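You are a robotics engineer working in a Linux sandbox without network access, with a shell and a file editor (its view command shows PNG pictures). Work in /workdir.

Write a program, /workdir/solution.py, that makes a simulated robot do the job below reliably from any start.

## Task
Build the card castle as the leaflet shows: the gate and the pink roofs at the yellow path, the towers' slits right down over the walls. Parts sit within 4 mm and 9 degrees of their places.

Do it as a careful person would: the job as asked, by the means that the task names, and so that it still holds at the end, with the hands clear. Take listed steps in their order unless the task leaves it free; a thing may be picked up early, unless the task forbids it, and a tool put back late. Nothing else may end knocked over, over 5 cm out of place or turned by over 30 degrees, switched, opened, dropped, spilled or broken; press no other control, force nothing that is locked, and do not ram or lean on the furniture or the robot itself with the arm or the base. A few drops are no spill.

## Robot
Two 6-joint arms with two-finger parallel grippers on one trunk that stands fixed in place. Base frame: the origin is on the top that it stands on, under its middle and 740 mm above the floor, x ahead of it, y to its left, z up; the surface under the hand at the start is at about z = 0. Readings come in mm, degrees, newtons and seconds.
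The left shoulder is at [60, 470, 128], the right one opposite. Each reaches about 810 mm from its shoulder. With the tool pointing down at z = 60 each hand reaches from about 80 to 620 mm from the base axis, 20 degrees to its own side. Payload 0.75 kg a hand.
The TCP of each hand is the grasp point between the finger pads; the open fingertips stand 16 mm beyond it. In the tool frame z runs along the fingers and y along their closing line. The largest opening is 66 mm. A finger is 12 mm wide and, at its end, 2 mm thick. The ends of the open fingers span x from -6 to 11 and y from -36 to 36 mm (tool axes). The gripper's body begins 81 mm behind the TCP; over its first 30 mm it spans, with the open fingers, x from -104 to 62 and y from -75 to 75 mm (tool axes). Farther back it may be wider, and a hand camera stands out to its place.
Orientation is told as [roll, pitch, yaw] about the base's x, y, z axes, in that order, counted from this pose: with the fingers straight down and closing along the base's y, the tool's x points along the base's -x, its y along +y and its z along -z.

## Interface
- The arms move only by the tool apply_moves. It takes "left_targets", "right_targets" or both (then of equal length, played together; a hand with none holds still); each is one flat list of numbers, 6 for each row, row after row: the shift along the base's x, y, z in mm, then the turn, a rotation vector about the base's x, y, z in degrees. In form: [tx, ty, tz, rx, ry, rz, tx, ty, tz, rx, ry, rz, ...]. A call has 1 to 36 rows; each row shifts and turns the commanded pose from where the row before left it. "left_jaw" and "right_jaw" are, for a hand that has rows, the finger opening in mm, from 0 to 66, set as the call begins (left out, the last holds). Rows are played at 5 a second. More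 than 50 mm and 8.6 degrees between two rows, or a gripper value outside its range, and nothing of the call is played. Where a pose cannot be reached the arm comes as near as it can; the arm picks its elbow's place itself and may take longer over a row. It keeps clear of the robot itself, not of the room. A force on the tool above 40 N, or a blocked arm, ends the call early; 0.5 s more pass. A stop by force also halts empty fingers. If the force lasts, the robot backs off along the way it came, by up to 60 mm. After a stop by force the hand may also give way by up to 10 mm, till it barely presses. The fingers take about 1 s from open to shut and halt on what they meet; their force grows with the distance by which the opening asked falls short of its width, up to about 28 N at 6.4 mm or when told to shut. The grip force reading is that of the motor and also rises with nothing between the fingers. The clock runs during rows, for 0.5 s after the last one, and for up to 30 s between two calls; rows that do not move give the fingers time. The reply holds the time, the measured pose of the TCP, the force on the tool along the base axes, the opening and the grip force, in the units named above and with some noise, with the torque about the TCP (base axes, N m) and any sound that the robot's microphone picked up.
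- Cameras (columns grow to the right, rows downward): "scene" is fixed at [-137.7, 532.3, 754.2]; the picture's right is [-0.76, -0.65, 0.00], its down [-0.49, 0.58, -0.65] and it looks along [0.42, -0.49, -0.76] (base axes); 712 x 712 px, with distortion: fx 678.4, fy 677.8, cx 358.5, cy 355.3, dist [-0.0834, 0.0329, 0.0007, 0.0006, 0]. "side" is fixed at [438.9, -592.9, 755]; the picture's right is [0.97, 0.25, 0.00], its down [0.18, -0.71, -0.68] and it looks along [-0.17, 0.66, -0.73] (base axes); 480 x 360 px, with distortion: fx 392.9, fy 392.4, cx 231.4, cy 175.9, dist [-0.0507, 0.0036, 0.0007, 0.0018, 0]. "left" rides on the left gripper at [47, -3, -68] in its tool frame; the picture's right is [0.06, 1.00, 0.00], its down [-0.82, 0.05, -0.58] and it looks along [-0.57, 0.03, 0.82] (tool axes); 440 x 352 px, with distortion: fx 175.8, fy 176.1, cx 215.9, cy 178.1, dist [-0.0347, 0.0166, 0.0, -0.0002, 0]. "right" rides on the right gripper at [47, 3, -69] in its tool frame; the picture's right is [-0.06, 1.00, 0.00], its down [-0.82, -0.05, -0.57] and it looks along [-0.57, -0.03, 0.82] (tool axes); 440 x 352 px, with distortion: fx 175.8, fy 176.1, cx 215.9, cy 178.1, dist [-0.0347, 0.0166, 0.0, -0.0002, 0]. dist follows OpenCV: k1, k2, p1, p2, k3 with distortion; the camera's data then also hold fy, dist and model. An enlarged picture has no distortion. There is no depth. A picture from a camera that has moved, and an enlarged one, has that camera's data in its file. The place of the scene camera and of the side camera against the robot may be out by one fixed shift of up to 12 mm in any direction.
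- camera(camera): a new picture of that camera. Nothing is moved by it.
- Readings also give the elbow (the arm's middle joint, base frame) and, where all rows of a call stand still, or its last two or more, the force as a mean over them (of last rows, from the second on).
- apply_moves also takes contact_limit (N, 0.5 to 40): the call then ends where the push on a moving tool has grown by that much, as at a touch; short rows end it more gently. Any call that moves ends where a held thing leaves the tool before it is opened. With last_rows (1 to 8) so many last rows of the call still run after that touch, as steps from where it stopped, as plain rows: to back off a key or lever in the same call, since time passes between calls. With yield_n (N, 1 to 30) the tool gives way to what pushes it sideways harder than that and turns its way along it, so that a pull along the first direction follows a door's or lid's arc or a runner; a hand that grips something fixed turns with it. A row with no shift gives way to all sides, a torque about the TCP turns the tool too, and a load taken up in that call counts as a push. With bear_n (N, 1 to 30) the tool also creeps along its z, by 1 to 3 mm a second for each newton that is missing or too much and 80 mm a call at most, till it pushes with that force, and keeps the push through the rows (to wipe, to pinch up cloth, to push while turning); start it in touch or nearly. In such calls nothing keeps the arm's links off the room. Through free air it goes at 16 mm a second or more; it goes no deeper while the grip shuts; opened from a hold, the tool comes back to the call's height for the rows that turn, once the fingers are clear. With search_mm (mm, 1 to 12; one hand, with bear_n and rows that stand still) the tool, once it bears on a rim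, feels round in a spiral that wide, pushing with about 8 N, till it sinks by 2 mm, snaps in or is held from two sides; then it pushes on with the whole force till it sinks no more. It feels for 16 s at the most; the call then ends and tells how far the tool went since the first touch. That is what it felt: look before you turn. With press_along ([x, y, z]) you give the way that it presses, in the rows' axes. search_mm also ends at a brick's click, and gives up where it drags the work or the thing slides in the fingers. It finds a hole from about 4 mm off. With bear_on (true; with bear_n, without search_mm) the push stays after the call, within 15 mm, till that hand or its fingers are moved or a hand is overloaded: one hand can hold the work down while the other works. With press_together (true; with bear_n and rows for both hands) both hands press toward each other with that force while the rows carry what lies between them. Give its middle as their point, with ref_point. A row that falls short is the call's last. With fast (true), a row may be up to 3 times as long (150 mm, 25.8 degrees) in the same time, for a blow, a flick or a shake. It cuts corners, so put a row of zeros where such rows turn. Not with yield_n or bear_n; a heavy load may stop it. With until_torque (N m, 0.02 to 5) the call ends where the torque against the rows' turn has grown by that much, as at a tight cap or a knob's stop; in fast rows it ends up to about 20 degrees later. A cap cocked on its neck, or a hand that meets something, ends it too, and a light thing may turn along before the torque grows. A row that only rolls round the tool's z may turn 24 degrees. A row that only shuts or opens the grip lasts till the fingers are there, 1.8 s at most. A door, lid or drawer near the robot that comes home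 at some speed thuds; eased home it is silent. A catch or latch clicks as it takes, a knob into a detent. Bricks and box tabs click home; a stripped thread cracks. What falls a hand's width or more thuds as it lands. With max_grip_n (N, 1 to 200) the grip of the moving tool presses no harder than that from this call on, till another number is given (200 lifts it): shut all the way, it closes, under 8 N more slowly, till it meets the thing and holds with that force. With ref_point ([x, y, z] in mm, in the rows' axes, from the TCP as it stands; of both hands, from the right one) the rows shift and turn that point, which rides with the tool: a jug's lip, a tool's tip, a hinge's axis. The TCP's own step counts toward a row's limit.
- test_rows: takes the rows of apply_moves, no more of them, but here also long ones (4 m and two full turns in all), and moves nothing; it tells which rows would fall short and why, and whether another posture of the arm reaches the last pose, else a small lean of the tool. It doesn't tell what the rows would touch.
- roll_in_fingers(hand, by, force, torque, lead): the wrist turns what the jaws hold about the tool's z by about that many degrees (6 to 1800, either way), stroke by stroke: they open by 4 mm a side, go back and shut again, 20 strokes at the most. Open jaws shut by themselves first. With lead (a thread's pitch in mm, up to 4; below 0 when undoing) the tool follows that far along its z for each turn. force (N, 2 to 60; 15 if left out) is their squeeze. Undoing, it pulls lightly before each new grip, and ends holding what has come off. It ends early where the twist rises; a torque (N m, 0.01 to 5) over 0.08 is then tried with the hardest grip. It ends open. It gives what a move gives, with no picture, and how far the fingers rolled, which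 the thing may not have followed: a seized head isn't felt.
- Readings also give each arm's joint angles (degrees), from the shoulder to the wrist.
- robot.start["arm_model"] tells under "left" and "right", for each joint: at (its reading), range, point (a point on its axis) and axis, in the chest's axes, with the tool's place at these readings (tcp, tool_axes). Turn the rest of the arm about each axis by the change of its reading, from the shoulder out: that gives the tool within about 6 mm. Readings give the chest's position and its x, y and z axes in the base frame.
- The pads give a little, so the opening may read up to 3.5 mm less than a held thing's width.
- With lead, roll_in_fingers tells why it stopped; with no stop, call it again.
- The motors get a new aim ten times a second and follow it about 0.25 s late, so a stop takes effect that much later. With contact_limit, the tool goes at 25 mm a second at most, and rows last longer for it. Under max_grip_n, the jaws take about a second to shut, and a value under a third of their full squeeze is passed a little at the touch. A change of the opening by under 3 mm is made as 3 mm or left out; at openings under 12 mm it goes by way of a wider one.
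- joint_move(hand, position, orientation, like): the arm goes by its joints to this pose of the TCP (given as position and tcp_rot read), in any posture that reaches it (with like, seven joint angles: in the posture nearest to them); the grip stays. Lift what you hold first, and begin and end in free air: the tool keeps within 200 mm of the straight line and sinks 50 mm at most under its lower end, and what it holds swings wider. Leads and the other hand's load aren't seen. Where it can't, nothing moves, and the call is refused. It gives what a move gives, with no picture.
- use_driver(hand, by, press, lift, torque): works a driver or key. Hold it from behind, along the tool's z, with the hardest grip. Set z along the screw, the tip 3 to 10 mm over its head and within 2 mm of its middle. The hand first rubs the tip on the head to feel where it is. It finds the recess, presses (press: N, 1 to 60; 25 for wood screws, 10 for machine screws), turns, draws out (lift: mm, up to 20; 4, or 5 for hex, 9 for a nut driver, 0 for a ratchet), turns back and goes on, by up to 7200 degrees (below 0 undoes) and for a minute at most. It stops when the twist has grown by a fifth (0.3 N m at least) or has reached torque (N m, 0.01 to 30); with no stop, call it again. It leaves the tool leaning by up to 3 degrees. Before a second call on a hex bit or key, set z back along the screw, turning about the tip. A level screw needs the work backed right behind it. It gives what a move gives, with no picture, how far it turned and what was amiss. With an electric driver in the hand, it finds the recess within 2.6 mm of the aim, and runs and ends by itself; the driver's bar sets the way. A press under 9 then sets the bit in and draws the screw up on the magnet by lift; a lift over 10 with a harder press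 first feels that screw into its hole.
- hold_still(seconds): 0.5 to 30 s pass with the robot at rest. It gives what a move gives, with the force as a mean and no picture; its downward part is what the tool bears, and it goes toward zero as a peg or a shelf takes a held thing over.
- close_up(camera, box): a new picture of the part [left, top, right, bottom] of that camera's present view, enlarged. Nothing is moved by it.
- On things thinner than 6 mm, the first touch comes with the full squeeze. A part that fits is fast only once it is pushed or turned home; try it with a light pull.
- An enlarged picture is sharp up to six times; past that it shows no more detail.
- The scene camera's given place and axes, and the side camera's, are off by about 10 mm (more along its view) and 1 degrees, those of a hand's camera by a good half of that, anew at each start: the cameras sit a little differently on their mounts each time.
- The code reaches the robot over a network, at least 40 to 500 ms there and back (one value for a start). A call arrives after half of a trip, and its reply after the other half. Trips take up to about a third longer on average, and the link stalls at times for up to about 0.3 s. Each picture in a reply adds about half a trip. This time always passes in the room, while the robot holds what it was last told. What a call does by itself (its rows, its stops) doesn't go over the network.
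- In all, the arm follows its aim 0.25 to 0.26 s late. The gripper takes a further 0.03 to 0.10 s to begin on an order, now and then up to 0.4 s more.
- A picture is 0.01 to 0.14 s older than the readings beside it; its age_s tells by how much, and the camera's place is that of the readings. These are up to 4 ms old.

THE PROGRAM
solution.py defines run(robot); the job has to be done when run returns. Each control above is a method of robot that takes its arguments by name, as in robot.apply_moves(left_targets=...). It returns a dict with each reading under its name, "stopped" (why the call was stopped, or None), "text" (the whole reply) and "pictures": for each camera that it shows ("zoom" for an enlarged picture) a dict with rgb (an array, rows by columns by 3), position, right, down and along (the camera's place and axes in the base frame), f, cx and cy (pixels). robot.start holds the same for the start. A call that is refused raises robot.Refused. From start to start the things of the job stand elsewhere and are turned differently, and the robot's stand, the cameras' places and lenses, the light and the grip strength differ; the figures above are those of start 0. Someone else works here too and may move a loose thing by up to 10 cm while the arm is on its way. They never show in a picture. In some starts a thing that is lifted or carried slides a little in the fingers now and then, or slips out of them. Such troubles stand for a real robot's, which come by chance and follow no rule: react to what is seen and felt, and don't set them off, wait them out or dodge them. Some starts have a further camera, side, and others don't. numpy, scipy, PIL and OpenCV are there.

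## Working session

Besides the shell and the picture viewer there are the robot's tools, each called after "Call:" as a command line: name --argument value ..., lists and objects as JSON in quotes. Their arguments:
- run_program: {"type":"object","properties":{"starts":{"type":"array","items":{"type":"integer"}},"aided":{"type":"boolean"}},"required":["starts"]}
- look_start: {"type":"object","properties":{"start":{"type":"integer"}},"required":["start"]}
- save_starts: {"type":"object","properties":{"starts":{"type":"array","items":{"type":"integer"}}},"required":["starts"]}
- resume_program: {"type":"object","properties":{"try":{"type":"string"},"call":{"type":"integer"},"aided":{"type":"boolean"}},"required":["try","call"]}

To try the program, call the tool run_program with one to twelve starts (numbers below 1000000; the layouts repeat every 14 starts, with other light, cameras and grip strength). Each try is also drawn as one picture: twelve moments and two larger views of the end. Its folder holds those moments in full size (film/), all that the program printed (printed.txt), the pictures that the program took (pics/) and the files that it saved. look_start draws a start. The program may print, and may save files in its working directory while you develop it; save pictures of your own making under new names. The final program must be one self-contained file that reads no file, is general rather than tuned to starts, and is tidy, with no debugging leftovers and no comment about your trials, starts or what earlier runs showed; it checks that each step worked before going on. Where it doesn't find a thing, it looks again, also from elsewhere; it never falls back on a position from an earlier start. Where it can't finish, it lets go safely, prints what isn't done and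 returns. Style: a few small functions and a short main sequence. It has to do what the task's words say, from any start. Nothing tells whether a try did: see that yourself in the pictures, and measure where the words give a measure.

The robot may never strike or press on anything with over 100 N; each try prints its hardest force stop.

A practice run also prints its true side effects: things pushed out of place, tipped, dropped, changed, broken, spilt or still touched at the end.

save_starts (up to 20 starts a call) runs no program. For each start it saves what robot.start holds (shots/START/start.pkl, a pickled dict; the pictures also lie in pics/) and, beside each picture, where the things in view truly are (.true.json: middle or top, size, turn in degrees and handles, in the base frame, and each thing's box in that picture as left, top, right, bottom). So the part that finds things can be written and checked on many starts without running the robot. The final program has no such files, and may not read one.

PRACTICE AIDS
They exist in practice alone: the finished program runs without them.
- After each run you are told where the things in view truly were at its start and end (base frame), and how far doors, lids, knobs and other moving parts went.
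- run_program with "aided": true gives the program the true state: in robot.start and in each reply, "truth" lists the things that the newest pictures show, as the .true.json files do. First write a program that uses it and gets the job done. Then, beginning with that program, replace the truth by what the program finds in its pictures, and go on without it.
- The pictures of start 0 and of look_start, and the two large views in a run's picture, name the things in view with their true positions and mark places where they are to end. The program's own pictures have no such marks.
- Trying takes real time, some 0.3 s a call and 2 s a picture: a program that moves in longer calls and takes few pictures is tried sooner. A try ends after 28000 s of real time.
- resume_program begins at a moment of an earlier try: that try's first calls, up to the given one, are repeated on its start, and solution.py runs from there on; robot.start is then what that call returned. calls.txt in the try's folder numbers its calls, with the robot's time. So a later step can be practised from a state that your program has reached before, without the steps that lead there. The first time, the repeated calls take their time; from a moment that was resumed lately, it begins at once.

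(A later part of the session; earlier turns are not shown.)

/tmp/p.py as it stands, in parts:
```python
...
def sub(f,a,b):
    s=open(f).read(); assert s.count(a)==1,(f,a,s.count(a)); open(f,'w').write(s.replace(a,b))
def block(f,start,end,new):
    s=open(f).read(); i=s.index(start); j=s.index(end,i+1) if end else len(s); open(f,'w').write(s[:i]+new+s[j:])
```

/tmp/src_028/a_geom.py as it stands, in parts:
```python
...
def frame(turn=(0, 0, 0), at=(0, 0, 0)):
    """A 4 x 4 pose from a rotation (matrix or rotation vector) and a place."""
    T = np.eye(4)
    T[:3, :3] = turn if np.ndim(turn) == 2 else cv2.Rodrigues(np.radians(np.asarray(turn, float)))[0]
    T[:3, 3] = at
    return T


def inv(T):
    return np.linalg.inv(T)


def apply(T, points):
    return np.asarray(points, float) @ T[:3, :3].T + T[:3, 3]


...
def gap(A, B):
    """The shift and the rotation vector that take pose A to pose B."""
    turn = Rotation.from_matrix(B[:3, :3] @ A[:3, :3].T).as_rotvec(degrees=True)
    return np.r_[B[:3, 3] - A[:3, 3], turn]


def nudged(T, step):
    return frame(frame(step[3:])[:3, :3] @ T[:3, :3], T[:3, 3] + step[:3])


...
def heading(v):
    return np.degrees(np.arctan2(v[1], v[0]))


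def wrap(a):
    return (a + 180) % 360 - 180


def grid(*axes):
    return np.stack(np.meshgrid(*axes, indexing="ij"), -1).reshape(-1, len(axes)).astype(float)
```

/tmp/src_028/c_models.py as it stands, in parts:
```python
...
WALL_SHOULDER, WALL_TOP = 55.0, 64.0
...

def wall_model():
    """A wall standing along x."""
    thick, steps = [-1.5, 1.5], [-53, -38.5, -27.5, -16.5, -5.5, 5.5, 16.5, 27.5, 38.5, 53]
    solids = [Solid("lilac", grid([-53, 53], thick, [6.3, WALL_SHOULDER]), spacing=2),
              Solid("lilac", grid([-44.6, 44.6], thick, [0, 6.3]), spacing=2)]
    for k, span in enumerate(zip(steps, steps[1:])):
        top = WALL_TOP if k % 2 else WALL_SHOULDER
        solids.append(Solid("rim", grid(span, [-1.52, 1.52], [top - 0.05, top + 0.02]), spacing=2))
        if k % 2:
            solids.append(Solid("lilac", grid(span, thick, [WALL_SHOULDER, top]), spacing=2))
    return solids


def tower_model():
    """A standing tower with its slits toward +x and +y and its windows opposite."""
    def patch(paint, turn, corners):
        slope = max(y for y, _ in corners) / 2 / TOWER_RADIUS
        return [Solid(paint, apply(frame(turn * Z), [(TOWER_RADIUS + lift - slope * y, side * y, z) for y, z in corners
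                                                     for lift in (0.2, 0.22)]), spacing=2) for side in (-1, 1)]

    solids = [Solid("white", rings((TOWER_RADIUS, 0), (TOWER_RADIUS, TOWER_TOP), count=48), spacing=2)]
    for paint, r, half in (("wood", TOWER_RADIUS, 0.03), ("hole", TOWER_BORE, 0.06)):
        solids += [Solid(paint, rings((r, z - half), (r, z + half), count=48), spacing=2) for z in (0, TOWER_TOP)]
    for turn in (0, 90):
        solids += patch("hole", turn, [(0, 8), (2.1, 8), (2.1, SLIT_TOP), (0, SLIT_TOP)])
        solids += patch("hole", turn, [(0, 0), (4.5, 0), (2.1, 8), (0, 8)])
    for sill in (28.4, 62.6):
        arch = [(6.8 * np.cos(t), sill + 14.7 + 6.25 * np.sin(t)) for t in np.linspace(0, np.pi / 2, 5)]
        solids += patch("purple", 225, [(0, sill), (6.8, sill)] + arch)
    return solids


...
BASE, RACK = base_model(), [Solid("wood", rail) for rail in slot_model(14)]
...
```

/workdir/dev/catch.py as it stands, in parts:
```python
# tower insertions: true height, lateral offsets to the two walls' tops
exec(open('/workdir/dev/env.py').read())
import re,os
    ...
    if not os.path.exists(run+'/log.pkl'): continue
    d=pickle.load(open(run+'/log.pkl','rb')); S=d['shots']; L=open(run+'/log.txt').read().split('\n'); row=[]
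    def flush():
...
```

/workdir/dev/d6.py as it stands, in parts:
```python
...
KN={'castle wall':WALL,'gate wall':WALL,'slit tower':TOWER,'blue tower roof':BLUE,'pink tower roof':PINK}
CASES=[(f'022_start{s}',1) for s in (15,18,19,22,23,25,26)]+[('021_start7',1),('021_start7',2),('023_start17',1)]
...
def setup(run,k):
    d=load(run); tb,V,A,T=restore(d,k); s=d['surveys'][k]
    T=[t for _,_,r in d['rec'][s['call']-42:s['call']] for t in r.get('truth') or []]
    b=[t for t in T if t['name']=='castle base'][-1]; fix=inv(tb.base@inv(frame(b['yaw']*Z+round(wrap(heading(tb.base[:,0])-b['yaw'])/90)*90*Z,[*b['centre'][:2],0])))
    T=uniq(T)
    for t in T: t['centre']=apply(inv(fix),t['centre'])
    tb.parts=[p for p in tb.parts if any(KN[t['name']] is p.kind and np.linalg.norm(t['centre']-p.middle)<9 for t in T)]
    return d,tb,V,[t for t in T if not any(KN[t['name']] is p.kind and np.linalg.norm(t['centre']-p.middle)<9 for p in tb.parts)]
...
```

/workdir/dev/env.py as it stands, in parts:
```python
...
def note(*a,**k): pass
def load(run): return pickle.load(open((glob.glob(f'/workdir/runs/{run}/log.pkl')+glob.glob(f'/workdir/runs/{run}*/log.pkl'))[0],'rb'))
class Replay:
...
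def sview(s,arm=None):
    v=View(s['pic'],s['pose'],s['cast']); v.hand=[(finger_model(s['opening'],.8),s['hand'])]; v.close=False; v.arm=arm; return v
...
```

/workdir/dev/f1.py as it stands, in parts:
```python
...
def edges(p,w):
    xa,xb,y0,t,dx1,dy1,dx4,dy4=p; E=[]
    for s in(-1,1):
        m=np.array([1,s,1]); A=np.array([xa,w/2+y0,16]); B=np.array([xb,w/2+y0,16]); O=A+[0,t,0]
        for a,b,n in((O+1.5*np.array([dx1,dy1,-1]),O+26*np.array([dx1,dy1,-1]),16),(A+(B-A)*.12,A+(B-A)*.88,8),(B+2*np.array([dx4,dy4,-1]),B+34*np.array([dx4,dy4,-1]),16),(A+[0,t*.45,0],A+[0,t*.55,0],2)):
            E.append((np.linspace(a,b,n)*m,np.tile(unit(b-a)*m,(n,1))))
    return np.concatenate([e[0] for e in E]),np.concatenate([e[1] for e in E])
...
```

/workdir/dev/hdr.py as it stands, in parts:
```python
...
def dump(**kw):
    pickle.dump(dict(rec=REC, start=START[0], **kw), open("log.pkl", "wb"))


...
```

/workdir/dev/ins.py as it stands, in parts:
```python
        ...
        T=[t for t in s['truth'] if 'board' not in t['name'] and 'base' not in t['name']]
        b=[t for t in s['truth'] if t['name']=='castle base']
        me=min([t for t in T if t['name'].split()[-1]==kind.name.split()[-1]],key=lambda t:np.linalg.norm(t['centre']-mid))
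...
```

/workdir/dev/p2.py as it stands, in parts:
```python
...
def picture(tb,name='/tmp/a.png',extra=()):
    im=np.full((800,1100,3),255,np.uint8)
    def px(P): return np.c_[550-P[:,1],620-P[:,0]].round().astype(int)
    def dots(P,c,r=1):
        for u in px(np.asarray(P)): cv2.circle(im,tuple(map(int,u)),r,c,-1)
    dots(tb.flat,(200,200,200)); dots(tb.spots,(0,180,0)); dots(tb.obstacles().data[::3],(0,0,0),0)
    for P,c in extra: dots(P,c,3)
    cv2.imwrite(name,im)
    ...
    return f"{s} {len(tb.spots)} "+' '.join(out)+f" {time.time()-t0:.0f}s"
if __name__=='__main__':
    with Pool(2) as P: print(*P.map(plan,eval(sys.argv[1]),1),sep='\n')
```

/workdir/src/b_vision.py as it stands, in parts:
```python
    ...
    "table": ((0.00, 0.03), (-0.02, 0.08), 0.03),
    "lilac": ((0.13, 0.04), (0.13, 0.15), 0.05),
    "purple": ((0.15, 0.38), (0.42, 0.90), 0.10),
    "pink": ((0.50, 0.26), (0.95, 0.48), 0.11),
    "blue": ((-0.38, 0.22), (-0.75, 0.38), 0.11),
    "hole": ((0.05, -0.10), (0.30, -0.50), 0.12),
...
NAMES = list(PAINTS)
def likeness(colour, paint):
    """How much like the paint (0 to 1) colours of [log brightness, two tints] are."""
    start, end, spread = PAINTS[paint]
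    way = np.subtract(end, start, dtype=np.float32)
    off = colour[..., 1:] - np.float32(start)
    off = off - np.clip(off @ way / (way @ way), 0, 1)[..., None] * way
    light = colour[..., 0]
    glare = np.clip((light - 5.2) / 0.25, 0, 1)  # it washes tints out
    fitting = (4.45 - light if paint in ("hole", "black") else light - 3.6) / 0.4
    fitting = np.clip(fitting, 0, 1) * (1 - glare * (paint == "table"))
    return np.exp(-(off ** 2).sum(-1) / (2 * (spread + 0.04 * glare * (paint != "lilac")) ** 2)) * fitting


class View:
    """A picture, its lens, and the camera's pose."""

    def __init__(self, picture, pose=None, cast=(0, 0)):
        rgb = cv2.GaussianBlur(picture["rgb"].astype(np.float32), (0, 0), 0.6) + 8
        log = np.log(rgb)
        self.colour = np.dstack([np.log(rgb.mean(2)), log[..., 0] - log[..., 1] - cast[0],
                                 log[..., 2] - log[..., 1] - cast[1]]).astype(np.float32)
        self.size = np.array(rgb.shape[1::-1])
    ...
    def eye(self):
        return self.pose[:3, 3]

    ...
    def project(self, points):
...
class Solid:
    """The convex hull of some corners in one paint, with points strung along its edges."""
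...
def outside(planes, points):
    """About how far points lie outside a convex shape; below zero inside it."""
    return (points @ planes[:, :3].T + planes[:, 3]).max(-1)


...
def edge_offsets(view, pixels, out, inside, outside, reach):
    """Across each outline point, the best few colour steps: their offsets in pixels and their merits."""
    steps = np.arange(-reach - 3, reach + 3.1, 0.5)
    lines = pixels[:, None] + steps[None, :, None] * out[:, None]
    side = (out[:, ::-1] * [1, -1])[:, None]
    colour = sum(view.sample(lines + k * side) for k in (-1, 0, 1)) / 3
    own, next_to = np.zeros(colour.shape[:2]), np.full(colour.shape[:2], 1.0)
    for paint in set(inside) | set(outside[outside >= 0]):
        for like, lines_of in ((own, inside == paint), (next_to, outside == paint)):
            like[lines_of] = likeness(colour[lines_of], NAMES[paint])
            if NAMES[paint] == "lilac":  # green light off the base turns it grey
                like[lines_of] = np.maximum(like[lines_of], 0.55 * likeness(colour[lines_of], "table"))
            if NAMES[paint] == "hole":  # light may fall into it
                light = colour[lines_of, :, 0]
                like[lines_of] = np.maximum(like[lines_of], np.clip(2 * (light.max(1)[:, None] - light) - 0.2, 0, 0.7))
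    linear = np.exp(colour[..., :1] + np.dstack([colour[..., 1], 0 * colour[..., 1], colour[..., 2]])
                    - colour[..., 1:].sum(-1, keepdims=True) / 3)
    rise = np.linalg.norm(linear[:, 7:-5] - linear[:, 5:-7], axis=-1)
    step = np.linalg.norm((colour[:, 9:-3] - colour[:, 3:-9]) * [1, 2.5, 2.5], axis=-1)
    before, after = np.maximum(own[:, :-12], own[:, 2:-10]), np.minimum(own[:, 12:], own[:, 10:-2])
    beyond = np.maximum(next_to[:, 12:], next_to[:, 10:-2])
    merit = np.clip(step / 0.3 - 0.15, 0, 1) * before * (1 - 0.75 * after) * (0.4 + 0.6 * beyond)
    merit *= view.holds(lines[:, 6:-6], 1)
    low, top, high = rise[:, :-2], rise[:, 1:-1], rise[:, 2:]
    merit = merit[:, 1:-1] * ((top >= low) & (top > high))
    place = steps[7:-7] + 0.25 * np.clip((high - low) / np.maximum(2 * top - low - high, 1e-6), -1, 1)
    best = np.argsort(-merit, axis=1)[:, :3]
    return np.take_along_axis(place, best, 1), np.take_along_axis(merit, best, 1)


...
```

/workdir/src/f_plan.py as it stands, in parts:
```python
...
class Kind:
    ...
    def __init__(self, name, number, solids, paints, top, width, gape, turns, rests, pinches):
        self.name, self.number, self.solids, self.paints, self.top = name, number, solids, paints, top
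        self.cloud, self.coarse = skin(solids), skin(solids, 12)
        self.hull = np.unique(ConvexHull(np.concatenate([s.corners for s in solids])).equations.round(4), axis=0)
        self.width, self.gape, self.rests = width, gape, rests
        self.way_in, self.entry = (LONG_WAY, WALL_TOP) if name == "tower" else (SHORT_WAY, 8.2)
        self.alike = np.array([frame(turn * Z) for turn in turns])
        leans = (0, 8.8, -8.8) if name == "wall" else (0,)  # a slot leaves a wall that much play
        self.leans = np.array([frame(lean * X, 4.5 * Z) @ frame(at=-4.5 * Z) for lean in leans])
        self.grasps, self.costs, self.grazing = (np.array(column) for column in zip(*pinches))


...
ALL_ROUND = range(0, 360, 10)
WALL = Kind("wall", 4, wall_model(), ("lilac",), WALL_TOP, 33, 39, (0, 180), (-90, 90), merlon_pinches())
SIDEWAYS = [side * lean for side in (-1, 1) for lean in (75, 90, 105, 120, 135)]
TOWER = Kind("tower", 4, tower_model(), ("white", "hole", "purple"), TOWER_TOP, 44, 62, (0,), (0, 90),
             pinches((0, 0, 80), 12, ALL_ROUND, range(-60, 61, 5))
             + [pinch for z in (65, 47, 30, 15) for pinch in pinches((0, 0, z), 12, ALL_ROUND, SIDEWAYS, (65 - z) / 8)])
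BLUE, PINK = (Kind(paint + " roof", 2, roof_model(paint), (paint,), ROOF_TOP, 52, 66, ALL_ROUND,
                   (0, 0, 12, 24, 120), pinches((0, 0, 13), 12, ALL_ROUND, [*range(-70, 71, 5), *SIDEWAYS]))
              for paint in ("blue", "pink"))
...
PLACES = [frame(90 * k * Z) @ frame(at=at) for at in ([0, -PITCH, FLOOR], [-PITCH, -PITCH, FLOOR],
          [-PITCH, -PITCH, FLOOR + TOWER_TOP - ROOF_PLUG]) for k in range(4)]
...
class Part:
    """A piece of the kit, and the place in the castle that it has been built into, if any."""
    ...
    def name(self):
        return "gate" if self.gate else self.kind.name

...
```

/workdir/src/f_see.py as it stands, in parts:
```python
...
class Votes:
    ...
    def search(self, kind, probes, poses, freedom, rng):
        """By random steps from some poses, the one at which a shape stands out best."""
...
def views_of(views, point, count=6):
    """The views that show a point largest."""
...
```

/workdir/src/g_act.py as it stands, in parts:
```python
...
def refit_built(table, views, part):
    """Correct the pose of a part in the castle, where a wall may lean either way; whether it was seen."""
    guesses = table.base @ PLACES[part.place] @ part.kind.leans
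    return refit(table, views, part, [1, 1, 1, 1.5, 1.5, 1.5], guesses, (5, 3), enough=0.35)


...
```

```bash
cd /workdir && cat > dev/w1.py <<'EOF'
# fits of built walls against the truth, and at empty slots
exec(open('/workdir/dev/env.py').read())
import re,os
from multiprocessing import Pool
SOL=dict(WALL=WALL.solids,TOWER=TOWER.solids,BLUE=BLUE.solids,PINK=PINK.solids,BASE=BASE,RACK=RACK)
def cases(run):
    f=f'/tmp/w1_{os.path.basename(run)}.pkl'
    if os.path.exists(f): return pickle.load(open(f,'rb'))
    d=pickle.load(open(run+'/log.pkl','rb')); S=d['shots']; L=open(run+'/log.txt').read().split('\n'); out=[]
    for k,l in enumerate(L):
        if re.search('refit (wall|gate)',l) and ('built' in L[k+1] or 'tower' in ([x for x in L[:k] if '== move' in x] or [''])[-1]):
            ns=[int(x) for x in re.findall(r'#(\d+)',l)]
            if not ns: continue
            s=S[ns[0]]; base=[T for n,T in s['others'] if n=='BASE'][0]; mid=apply(inv(base)@s['items'][0][1],32*Z)
            place=min(range(4),key=lambda p:np.linalg.norm(PLACES[p][:2,3]-mid[:2]))
            T={(t['name'],tuple(t['centre'])):t for n in ns for t in S[n]['truth']}.values()
            b=[t for t in T if t['name']=='castle base']
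            if not b: continue
            yaw=b[0]['yaw']+90*round(wrap(heading(base[:,0])-b[0]['yaw'])/90); tb=frame(yaw*Z,[*b[0]['centre'][:2],0]); leans={}
            for p in range(4):
                for t in T:
                    if t['name'].endswith('wall'):
                        c=apply(inv(tb@PLACES[p]),t['centre'])
                        if np.hypot(*c[:2])<10: leans[p]=-t['tilt']*np.sign(c[1])
            if sum(n=='TOWER' and np.linalg.norm((T_[:3,3]-base[:3,3])[:2])<100 and T_[2,3]<20 for n,T_ in s['others'])>2: continue
            if place in leans: out.append(dict(name=os.path.basename(run)+':'+str(ns),shots=[S[n] for n in ns],base=base,place=place,leans=leans))
    pickle.dump(out,open(f,'wb')); return out
class TB:
    rng=np.random.default_rng(0)
    def scenery(s,but=None): return s.sc
def log(*a): LAST[:]=a
def shot(*a): return 0
LAST=[]
def one(run):
    res=[]
    for c in cases(run):
        V=[sview(s) for s in c['shots']]; tb=TB(); tb.base=c['base']; tb.sc=[(SOL[n],T) for n,T in c['shots'][0]['others']]
        for p in [c['place']]+[p for p in range(4) if p not in c['leans']][:1]:
            part=Part(WALL,tb.base@PLACES[p]); part.place=p; refit_built(tb,V,part)
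            got=gap(np.eye(4),inv(tb.base@PLACES[p])@nudged(tb.base@PLACES[p],LAST[2]))[3]
            res.append((c['name'],len(V),c['leans'].get(p),got,LAST[3]))
    return res
if __name__=='__main__':
    runs=[r for p in ('028','031') for r in sorted(glob.glob(f'/workdir/runs/{p}*')) if os.path.exists(r+'/log.pkl')]
    with Pool(2) as P: R=sum(P.map(one,runs,1),[])
    for n in (2,1):
        pos=[r for r in R if r[1]==n and r[2] is not None]; neg=[r for r in R if r[1]==n and r[2] is None]
        print(n,'views:',len(pos),'share',np.percentile([r[4] for r in pos],[0,2,5,10,50]),'wrong',sum(abs(r[2]-r[3])>2.5 for r in pos),'| empty',len(neg),np.percentile([r[4] for r in neg] or [0],[50,90,98,100]))
        print('  ',*['%s %d>%.0f %.2f;'%(r[0].replace('_start','s'),r[2],r[3],r[4]) for r in pos if abs(r[2]-r[3])>2.5 or r[4]<.4][:14])
EOF
time OMP_NUM_THREADS=1 python3 dev/w1.py
```

```text
2 views: 252 share [0.29 0.42 0.49 0.56 0.72] wrong 11 | empty 85 [0.05 0.06 0.08 0.08]
   028s0:[30, 31] 4>0 0.45; 028s0:[52, 53] 4>0 0.38; 028s4:[39, 40] 5>1 0.42; 031s12:[49, 50] 3>0 0.48; 031s12:[75, 76] 4>0 0.50; 031s12:[109, 110] 4>1 0.45; 031s12:[143, 144] 4>1 0.42; 031s5:[34, 35] 3>0 0.46; 031s5:[182, 183] 4>8 0.29; 031s7:[37, 38] 4>9 0.35; 031s7:[63, 64] 4>9 0.31;
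1 views: 120 share [0.   0.   0.   0.04 0.68] wrong 9 | empty 0 [0. 0. 0. 0.]
   028s0:[217] 9>-0 0.00; 028s1:[233] 0>0 0.35; 028s1:[234] 9>0 0.00; 028s2:[390] 0>0 0.14; 028s2:[449] 9>-0 0.00; 028s2:[596] 9>9 0.25; 028s3:[196] 0>0 0.00; 028s4:[134] -9>-9 0.26; 028s4:[183] 0>0 0.00; 028s5:[153] 0>-0 0.00; 028s5:[279] 0>1 0.29; 028s6:[176] 0>0 0.00; 028s7:[136] -9>-0 0.00; 028s7:[189] 0>0 0.00;
real	0m35.651s
user	1m4.742s
sys	0m1.802s
```

```bash
cd /workdir && cat dev/d6.py; cat dev/pts.py; cat dev/shots.py; ls runs | tr '\n' ' '
```

```text
exec(open('/workdir/dev/env.py').read())
import os
from multiprocessing import Pool
KN={'castle wall':WALL,'gate wall':WALL,'slit tower':TOWER,'blue tower roof':BLUE,'pink tower roof':PINK}
CASES=[(f'022_start{s}',1) for s in (15,18,19,22,23,25,26)]+[('021_start7',1),('021_start7',2),('023_start17',1)]
LOG=[]
def log(*a): LOG.append(a)
def uniq(T):
    out=[]
    for t in T[::-1]:
        if t['name'] in KN and not any(np.linalg.norm(np.subtract(t['centre'],u['centre']))<6 for u in out): out.append(t)
    return out
def setup(run,k):
    d=load(run); tb,V,A,T=restore(d,k); s=d['surveys'][k]
    T=[t for _,_,r in d['rec'][s['call']-42:s['call']] for t in r.get('truth') or []]
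    b=[t for t in T if t['name']=='castle base'][-1]; fix=inv(tb.base@inv(frame(b['yaw']*Z+round(wrap(heading(tb.base[:,0])-b['yaw'])/90)*90*Z,[*b['centre'][:2],0])))
    T=uniq(T)
    for t in T: t['centre']=apply(inv(fix),t['centre'])
    tb.parts=[p for p in tb.parts if any(KN[t['name']] is p.kind and np.linalg.norm(t['centre']-p.middle)<9 for t in T)]
    return d,tb,V,[t for t in T if not any(KN[t['name']] is p.kind and np.linalg.norm(t['centre']-p.middle)<9 for p in tb.parts)]
def one(c):
    d,tb,V,T=setup(*c); t0=time.time(); del LOG[:]; n=len(tb.parts)
    vo=Votes(V,tb.parts); find_parts(tb,V,vo); o=f"{c[0][-2:]} {time.time()-t0:3.0f}s"
    for t in T:
        L=[l for l in LOG if l[0] in('  found','  not') and l[1]==KN[t['name']].name and np.linalg.norm(l[2]-t['centre'])<14]
        l=max(L,key=lambda l:(l[0]=='  found',l[5]),default=None)
        o+=f" | {KN[t['name']].name[0]}{t['tilt']:.0f}"+(" MISS" if l is None else f" {'ok' if 'found' in l[0] else 'NO'} {l[5]:.2f} e{np.linalg.norm(l[2]-t['centre']):.0f} t{l[3]}")
    for p in tb.parts[n:]:
        if not any(KN[t['name']] is p.kind and np.linalg.norm(t['centre']-p.middle)<14 for t in T): o+=f" FALSE {p.name} {p.middle.round()}"
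    return o
if __name__=='__main__' and 'd6' in sys.argv[0]:
    with Pool(os.cpu_count()) as P: print(*P.map(one,CASES if len(sys.argv)<2 else [CASES[i] for i in eval(sys.argv[1])],1),sep='\n')
# which outline points are found: run shots
exec(open('/workdir/dev/shots.py').read())
ims=[]
for spec in sys.argv[1:]:
    run,ks=spec.split(':'); d=load(run)
    for k in eval(ks):
        s=d['shots'][k]; v=shot_view(s); n,T=s['items'][0]; oth=[(sol(n),T) for n,T in s['others']]
        P,out,i,o=outline(v,sol(n),T,oth); px=v.project(apply(T,P)); off,m=edge_offsets(v,px,out,i,o,3)
        good=((np.abs(off)<1.2)&(m>.15)).any(1); sc=1.5
        im=cv2.resize(s['pic']['rgb'],None,fx=sc,fy=sc,interpolation=cv2.INTER_CUBIC)
        for u,g in zip((px+.5)*sc-.5,good): cv2.circle(im,(int(u[0]),int(u[1])),1,(0,200,0) if g else (255,0,0),-1)
        cv2.putText(im,f"{k} {good.mean():.2f}",(5,15),0,.5,(255,255,0),1); ims.append(im)
        print(k,{(NAMES[a],NAMES[b] if b>=0 else '-'):(int(good[(i==a)&(o==b)].sum()),int(((i==a)&(o==b)).sum())) for a,b in set(zip(i,o))})
PL.grid(ims,2,'/tmp/a.png')
exec(open('/workdir/dev/env.py').read())
def sol(n): return globals()[n] if n in('BASE','RACK') else globals()[n].solids
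def shot_view(s):
    v=View(s['pic'],s['pose'],s['cast']); v.hand=[(finger_model(s['opening'],.8),s['hand'])]; return v
if __name__=='__main__' and sys.argv[0].endswith('shots.py'):
    d=load(sys.argv[1]); S=d['shots']
    sel=range(len(S)) if len(sys.argv)<3 else eval(sys.argv[2])
    sc=float(sys.argv[3]) if len(sys.argv)>3 else 1.2
    ims=[]
    for k in sel:
        s=S[k]; v=shot_view(s)
        im=draw(v,s['pic']['rgb'],[(sol(n),T) for n,T in s['items']],sc,[(sol(n),T) for n,T in s['others']]); cv2.putText(im,f"{k}",(5,15),0,.5,(255,255,0),1); ims.append(im)
    PL.grid(ims,int(sys.argv[4]) if len(sys.argv)>4 else 3,'/tmp/a.png')
002_start1 003_start3 004_start0 004_start3 004_start6 005_start3 006_start3 007_start3 008_start3 009_start0 009_start1 009_start10 009_start12 009_start2 009_start4 010_start3 011_start3 012_start3 013_start3 014_start6 014_start9 015_start6 015_start9 016_start6 016_start9 017_start0 017_start1 017_start10 017_start11 017_start12 017_start13 017_start2 017_start20 017_start4 017_start5 017_start7 017_start8 018_start13 018_start6 019_start13 019_start6 020_start0 020_start13 020_start2 020_start7 021_start0 021_start13 021_start2 021_start7 022_start15 022_start17 022_start18 022_start19 022_start22 022_start23 022_start25 022_start26 023_start13 023_start17 023_start25 023_start26 024_start25 024_start26 025_start26 026_start26 027_start25 028_start0 028_start1 028_start2 028_start3 028_start4 028_start5 028_start6 028_start7 029_start2 030_start7 031_start10 031_start11 031_start12 031_start2 031_start5 031_start7 
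```

```bash
cd /workdir && python3 dev/pts.py "031_start2:[123,124,125]" "031_start7:[64]" "031_start10:[196]" "031_start5:[183]"
```

```text
123 {('rim', '-'): (24, 48), ('rim', 'lilac'): (4, 71), ('lilac', '-'): (18, 143), ('lilac', 'rim'): (0, 4)}
124 {('lilac', '-'): (0, 17)}
125 {('rim', 'lilac'): (2, 6), ('lilac', '-'): (8, 172)}
64 {('rim', 'green'): (0, 2), ('rim', 'white'): (1, 7), ('lilac', 'wood'): (23, 56), ('rim', 'lilac'): (0, 31), ('lilac', '-'): (0, 9), ('lilac', 'rim'): (0, 4), ('lilac', 'green'): (2, 8), ('rim', '-'): (1, 7), ('lilac', 'white'): (12, 21), ('rim', 'wood'): (1, 3)}
196 {('rim', 'white'): (4, 20), ('lilac', 'wood'): (14, 42), ('rim', 'lilac'): (21, 29), ('lilac', 'green'): (0, 6), ('lilac', 'white'): (2, 21)}
183 {('lilac', 'yellow'): (0, 3), ('lilac', 'wood'): (17, 27), ('rim', 'lilac'): (0, 28), ('lilac', '-'): (10, 43), ('lilac', 'rim'): (1, 1), ('lilac', 'green'): (9, 11), ('rim', '-'): (2, 12)}
```

View /tmp/a.png

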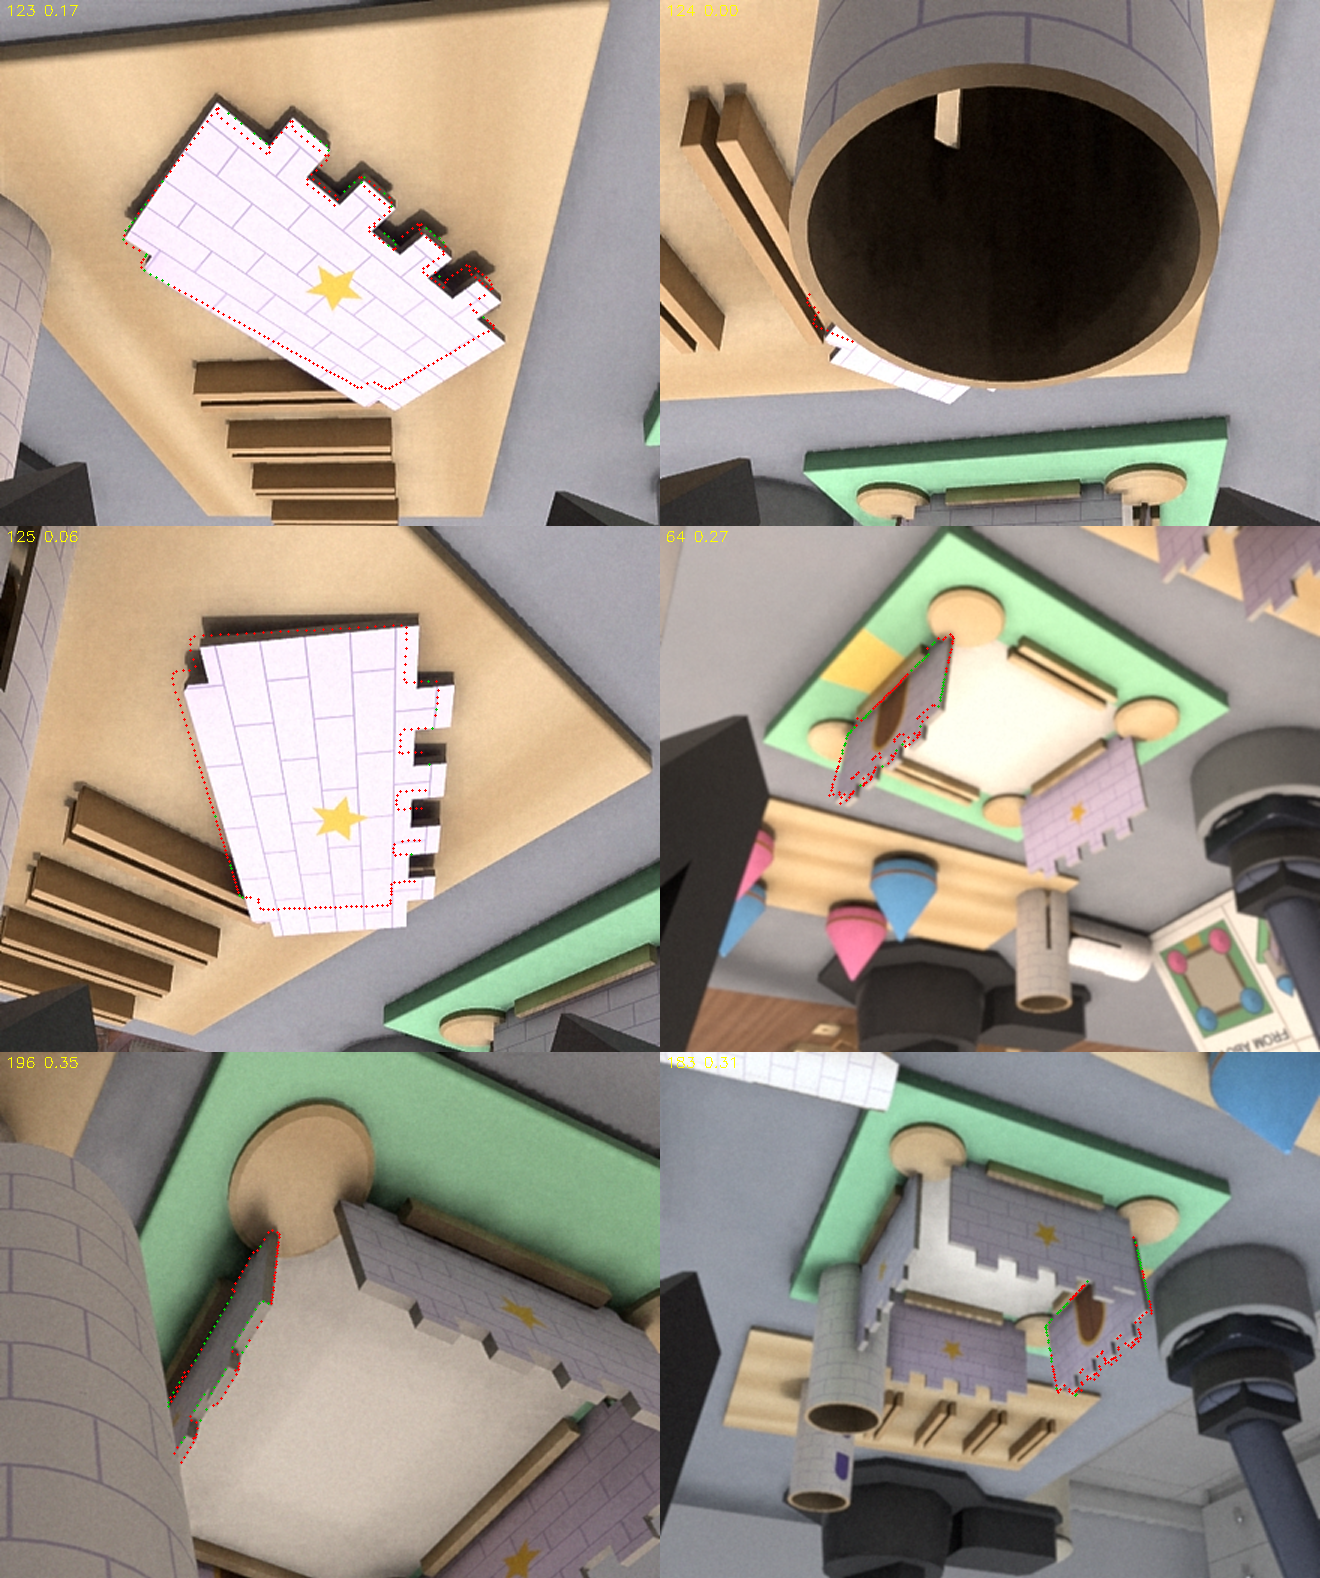

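```bash
cd /workdir && cp -r src /tmp/src_031 && cat > /tmp/e.py <<'EOF'
exec(open('/tmp/p.py').read())
block('src/c_models.py','def wall_model','def tower_model','''def wall_model():
    """A wall standing along x: its two printed faces, the card between them and the card's top edges."""
    steps = [-53, -38.5, -27.5, -16.5, -5.5, 5.5, 16.5, 27.5, 38.5, 53]
    tops = [(span, WALL_TOP if k % 2 else WALL_SHOULDER) for k, span in enumerate(zip(steps, steps[1:]))]
    blocks = [((-53, 53), (6.3, WALL_SHOULDER)), ((-44.6, 44.6), (0, 6.3))]
    blocks += [(span, (WALL_SHOULDER, top)) for span, top in tops[1::2]]
    return ([Solid("lilac", grid(span, [y - 0.02, y + 0.02], heights), spacing=2)
             for span, heights in blocks for y in (-1.5, 1.5)]
            + [Solid("rim", grid(span, [-1.48, 1.48], [top, top + 0.04]), spacing=2) for span, top in tops]
            + [Solid("rim", grid(span, [-1.48, 1.48], heights), traced=False) for span, heights in blocks])


''')
sub('src/b_vision.py','''    "lilac": ((0.13, 0.04), (0.13, 0.15), 0.05),
''','''    "lilac": ((0.13, 0.04), (0.13, 0.15), 0.05),
    "pale": ((0.04, 0.04), (0.07, 0.15), 0.035),
    "grey": ((-0.03, -0.06), (0.04, 0.12), 0.07),
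''')
block('src/b_vision.py','    light = colour[..., 0]\n    glare','class View','''    light = colour[..., 0]
    glare = np.clip((light - 5.2) / 0.25, 0, 1)  # it washes tints out
    fitting = np.clip((4.45 - light if paint in ("hole", "black") else light - 3.6) / 0.4, 0, 1)
    fitting = fitting * {"table": 1 - glare, "pale": glare}.get(paint, 1)
    spread = spread + 0.04 * glare * (paint not in ("lilac", "pale"))
    return np.exp(-(off ** 2).sum(-1) / (2 * spread ** 2)) * fitting


''')
block('src/b_vision.py','    own, next_to = np.zeros','    linear =','''    own, next_to = np.zeros(colour.shape[:2]), np.full(colour.shape[:2], 1.0)
    for paint in set(inside) | set(outside[outside >= 0]):
        for like, lines_of in ((own, inside == paint), (next_to, outside == paint)):
            like[lines_of] = likeness(colour[lines_of], NAMES[paint])
            if NAMES[paint] == "lilac":  # strong light bleaches it, and green light off the base turns it grey
                like[lines_of] = np.max([like[lines_of], likeness(colour[lines_of], "pale"),
                                         0.55 * likeness(colour[lines_of], "grey")], axis=0)
            if NAMES[paint] == "hole":  # light may fall into it
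                light = colour[lines_of, :, 0]
                like[lines_of] = np.maximum(like[lines_of], np.clip(2 * (light.max(1)[:, None] - light) - 0.2, 0, 0.7))
''')
sub('src/f_plan.py','(0, 8.8, -8.8) if','(0, 4.4, -4.4, 8.8, -8.8) if')
sub('src/f_plan.py','wall_model(), ("lilac",),','wall_model(), ("lilac", "pale"),')
EOF
python3 /tmp/e.py;  OMP_NUM_THREADS=1 python3 dev/w1.py;  python3 dev/pts.py "031_start2:[113,123]" "031_start7:[62,41]" "031_start10:[196,197]"
```

```text
2 views: 252 share [0.57 0.62 0.64 0.66 0.8 ] wrong 3 | empty 85 [0.09 0.1  0.12 0.13]
   028s4:[70, 71] -6>-9 0.78; 028s4:[222, 223] 0>-4 0.66; 031s5:[178, 179] 0>-5 0.59;
1 views: 120 share [0.   0.   0.   0.18 0.89] wrong 9 | empty 0 [0. 0. 0. 0.]
   028s0:[217] 9>-0 0.00; 028s1:[234] 9>0 0.00; 028s2:[237] -9>0 0.52; 028s2:[390] 0>4 0.19; 028s2:[449] 9>-4 0.07; 028s3:[196] 0>0 0.00; 028s4:[134] -9>-0 0.26; 028s4:[183] 0>0 0.00; 028s5:[153] 0>-0 0.00; 028s5:[279] 0>1 0.36; 028s6:[176] 0>0 0.00; 028s7:[136] -9>-0 0.00; 028s7:[189] 0>0 0.00; 028s7:[214] 0>0 0.00;
113 {('lilac', 'hole'): (2, 3), ('rim', 'lilac'): (11, 12), ('lilac', '-'): (122, 123), ('lilac', 'rim'): (17, 17), ('rim', '-'): (10, 17), ('lilac', 'white'): (10, 10)}
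123 {('rim', '-'): (12, 26), ('rim', 'lilac'): (5, 24), ('lilac', '-'): (12, 97), ('lilac', 'rim'): (28, 101)}
62 {('lilac', 'wood'): (24, 27), ('lilac', '-'): (17, 19), ('lilac', 'rim'): (31, 41), ('lilac', 'green'): (3, 7), ('rim', '-'): (0, 1)}
41 {('rim', 'green'): (2, 2), ('rim', 'white'): (2, 2), ('rim', 'lilac'): (23, 24), ('lilac', '-'): (102, 105), ('lilac', 'rim'): (33, 34), ('lilac', 'green'): (7, 7), ('rim', '-'): (7, 8), ('lilac', 'white'): (0, 1)}
196 {('rim', 'white'): (4, 8), ('lilac', 'wood'): (24, 26), ('rim', 'lilac'): (9, 10), ('lilac', 'rim'): (42, 46), ('lilac', 'green'): (5, 5), ('lilac', 'white'): (2, 2)}
197 {('rim', 'white'): (2, 16), ('lilac', 'wood'): (50, 51), ('rim', 'lilac'): (18, 18), ('lilac', 'rim'): (73, 85), ('lilac', 'green'): (9, 9), ('rim', 'wood'): (1, 1)}
```

View /tmp/a.png

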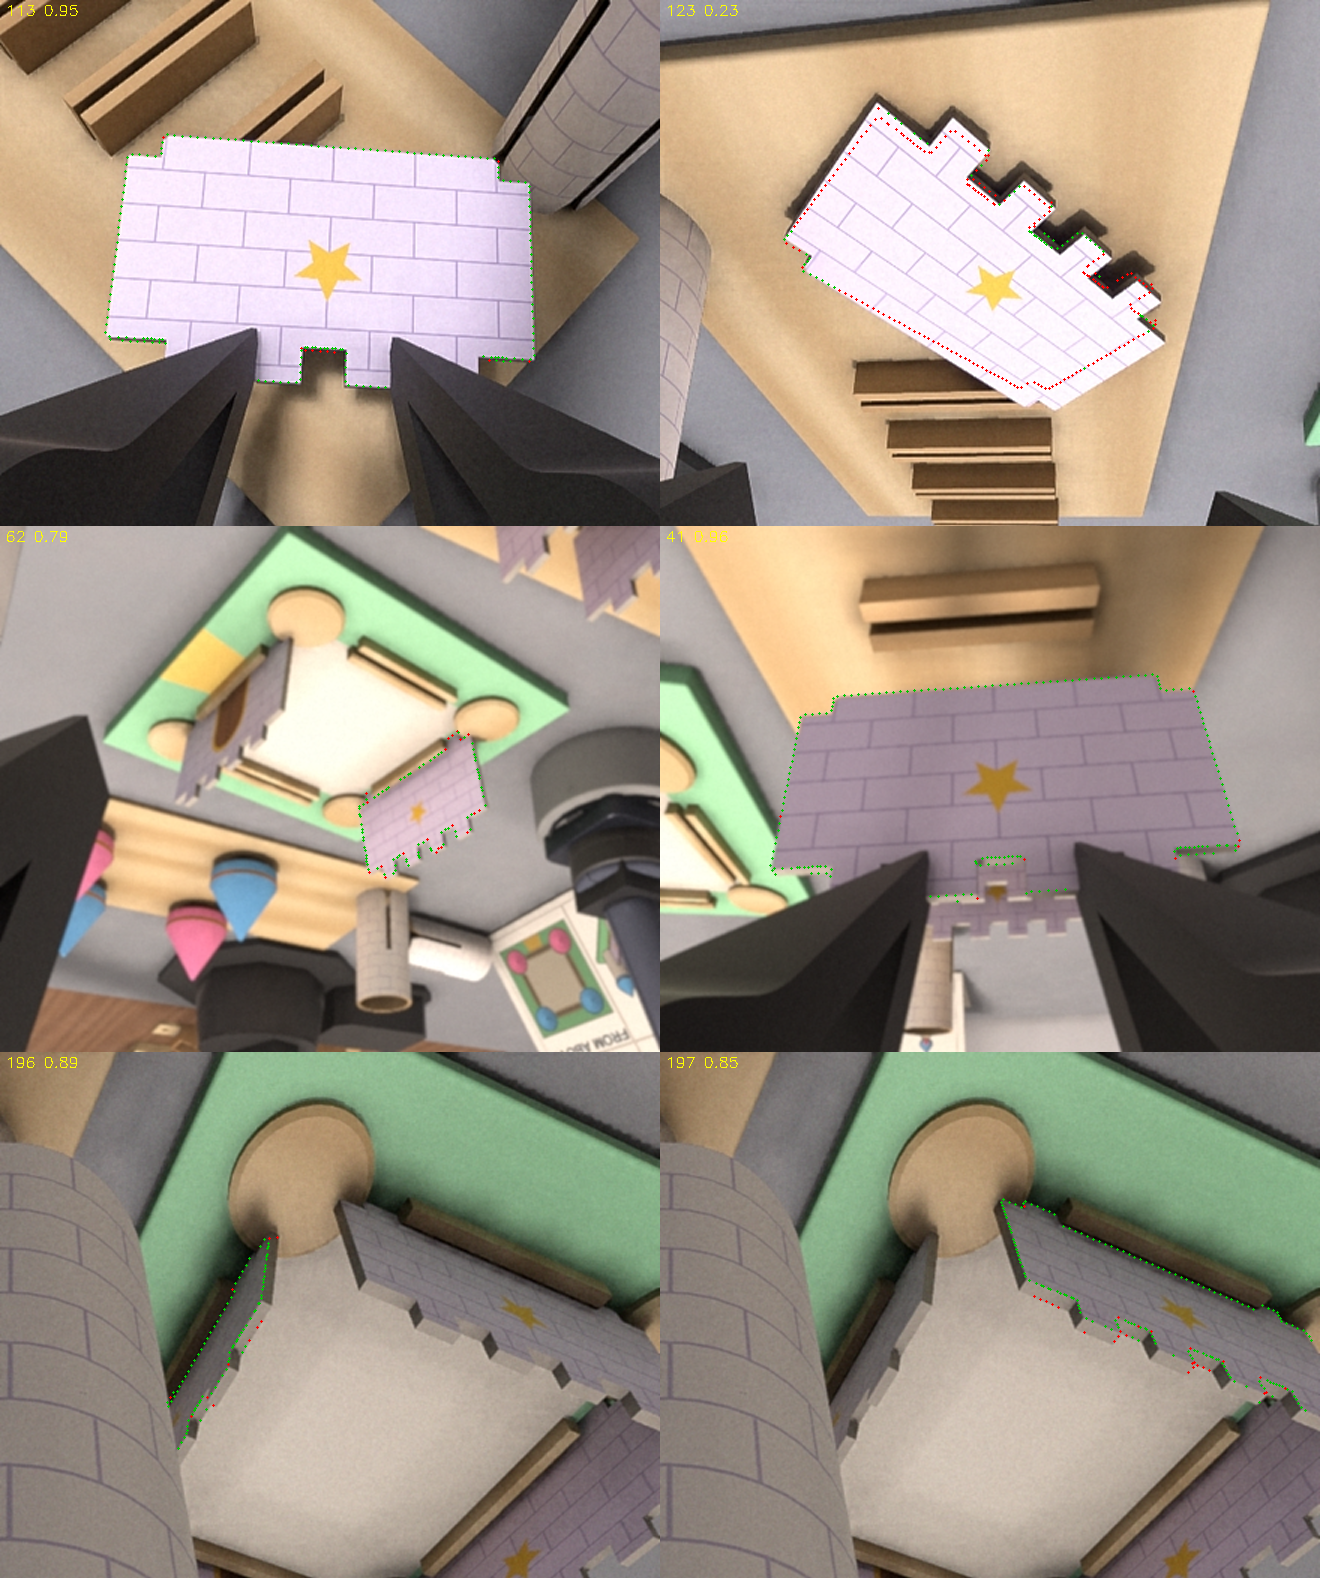

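```bash
cd /workdir && python3 dev/pts.py "028_start4:[70,71,222,223]" "031_start5:[178,179]" >/dev/null; OMP_NUM_THREADS=1 python3 dev/d6.py
```

```text
15  39s | b119 NO 0.35 e14 t41 | w92 ok 0.84 e1 t92 | p119 MISS | w4 ok 0.75 e1 t1 | t90 ok 0.90 e3 t91 FALSE pink roof [  11. -137.   30.]
18  27s | b25 ok 0.76 e4 t21 | w114 ok 0.77 e10 t72 | t90 ok 0.92 e3 t90 | w9 ok 0.63 e7 t0 | w77 MISS | p109 ok 0.61 e4 t111
19  20s | b14 ok 0.86 e1 t14 | w10 ok 0.63 e8 t0 | w0 ok 0.70 e6 t0 | t90 ok 0.97 e1 t91 | p0 ok 0.85 e1 t1
22  30s | b93 ok 0.61 e0 t96 | w98 MISS | t90 NO 0.18 e10 t84 | w8 ok 0.51 e1 t1 | p119 ok 0.62 e1 t124 FALSE wall [168. -96.  48.]
23  24s | b0 ok 0.89 e1 t3 | w0 MISS | t90 ok 0.96 e1 t90 | w88 MISS | w71 ok 0.86 e2 t71 | p0 ok 0.80 e1 t1 | w86 MISS FALSE wall [114. 144.  11.]
25  11s | b0 ok 0.62 e8 t17 | t88 ok 0.79 e2 t91 | w106 MISS FALSE wall [104. -48.  45.]
26  37s | b117 NO 0.33 e8 t95 | w109 NO 0.52 e4 t74 | t100 ok 0.88 e2 t100 | w90 MISS | w46 NO 0.53 e2 t133
t7  31s | w98 MISS
t7  21s | w98 ok 0.77 e1 t97
17   4s | t0 ok 0.88 e1 t0
```

View /tmp/a.png

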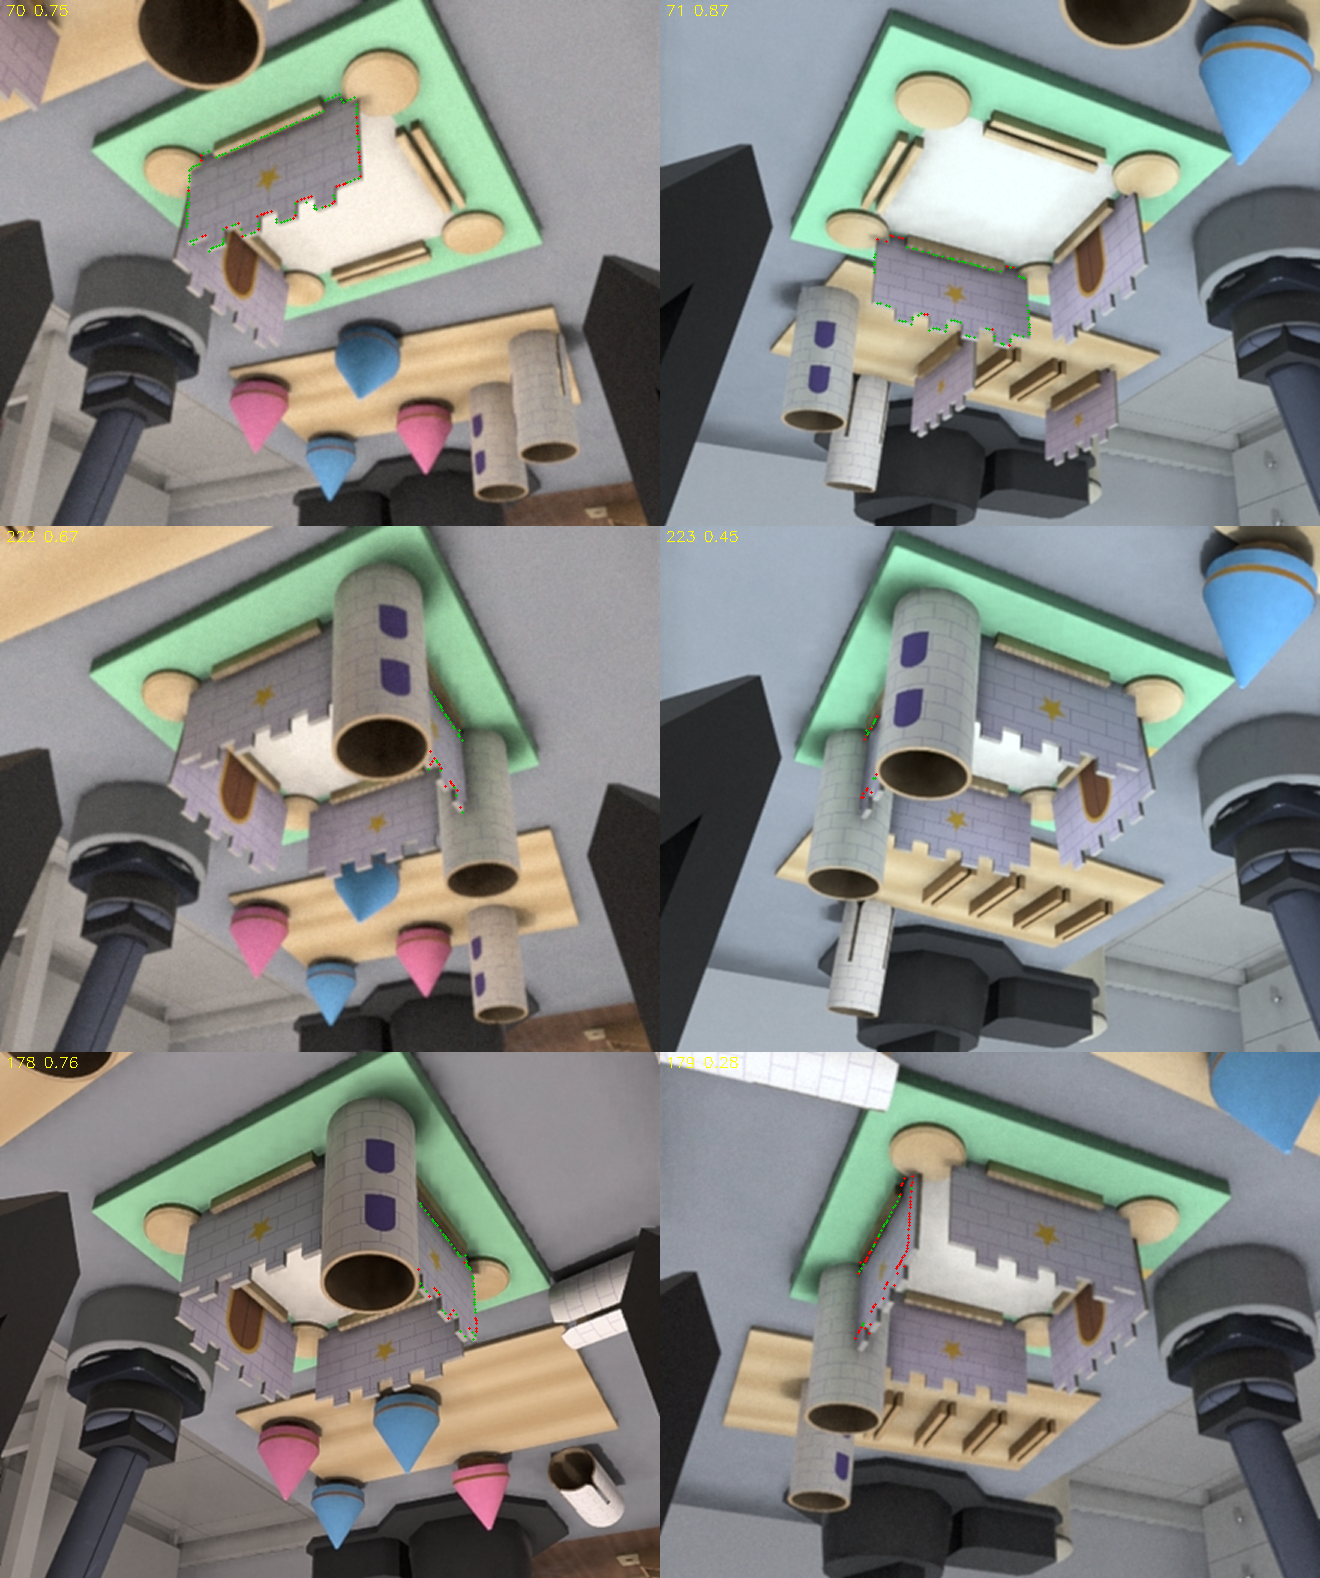

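```bash
cd /workdir && cat > dev/d7.py <<'EOF'
# crops of the parts that d6 looks for
exec(open('/workdir/dev/d6.py').read())
ims=[]
for i in eval(sys.argv[1]):
    d,tb,V,T=setup(*CASES[i])
    for t in T:
        if t['tilt']<30 or KN[t['name']].name[0] not in sys.argv[2]: continue
        row=[]
        for v in views_of(V,t['centre'],2):
            u=v.project(t['centre']); r=int(75*v.focal[0]/np.linalg.norm(t['centre']-v.eye))
            im=cv2.getRectSubPix(v.picture['rgb'],(2*r,2*r),tuple(map(float,u))); row.append(cv2.resize(im,(190,190),interpolation=cv2.INTER_CUBIC))
        im=np.hstack((row*2)[:2]); cv2.putText(im,f"{CASES[i][0][-2:]} {KN[t['name']].name[0]}{t['tilt']:.0f} {t['centre'].round()}",(3,12),0,.45,(255,0,0),1); ims.append(im)
PL.grid(ims,4,'/tmp/a.png')
EOF
python3 dev/d7.py "range(9)" wbpt
```

```text
(no output)
```

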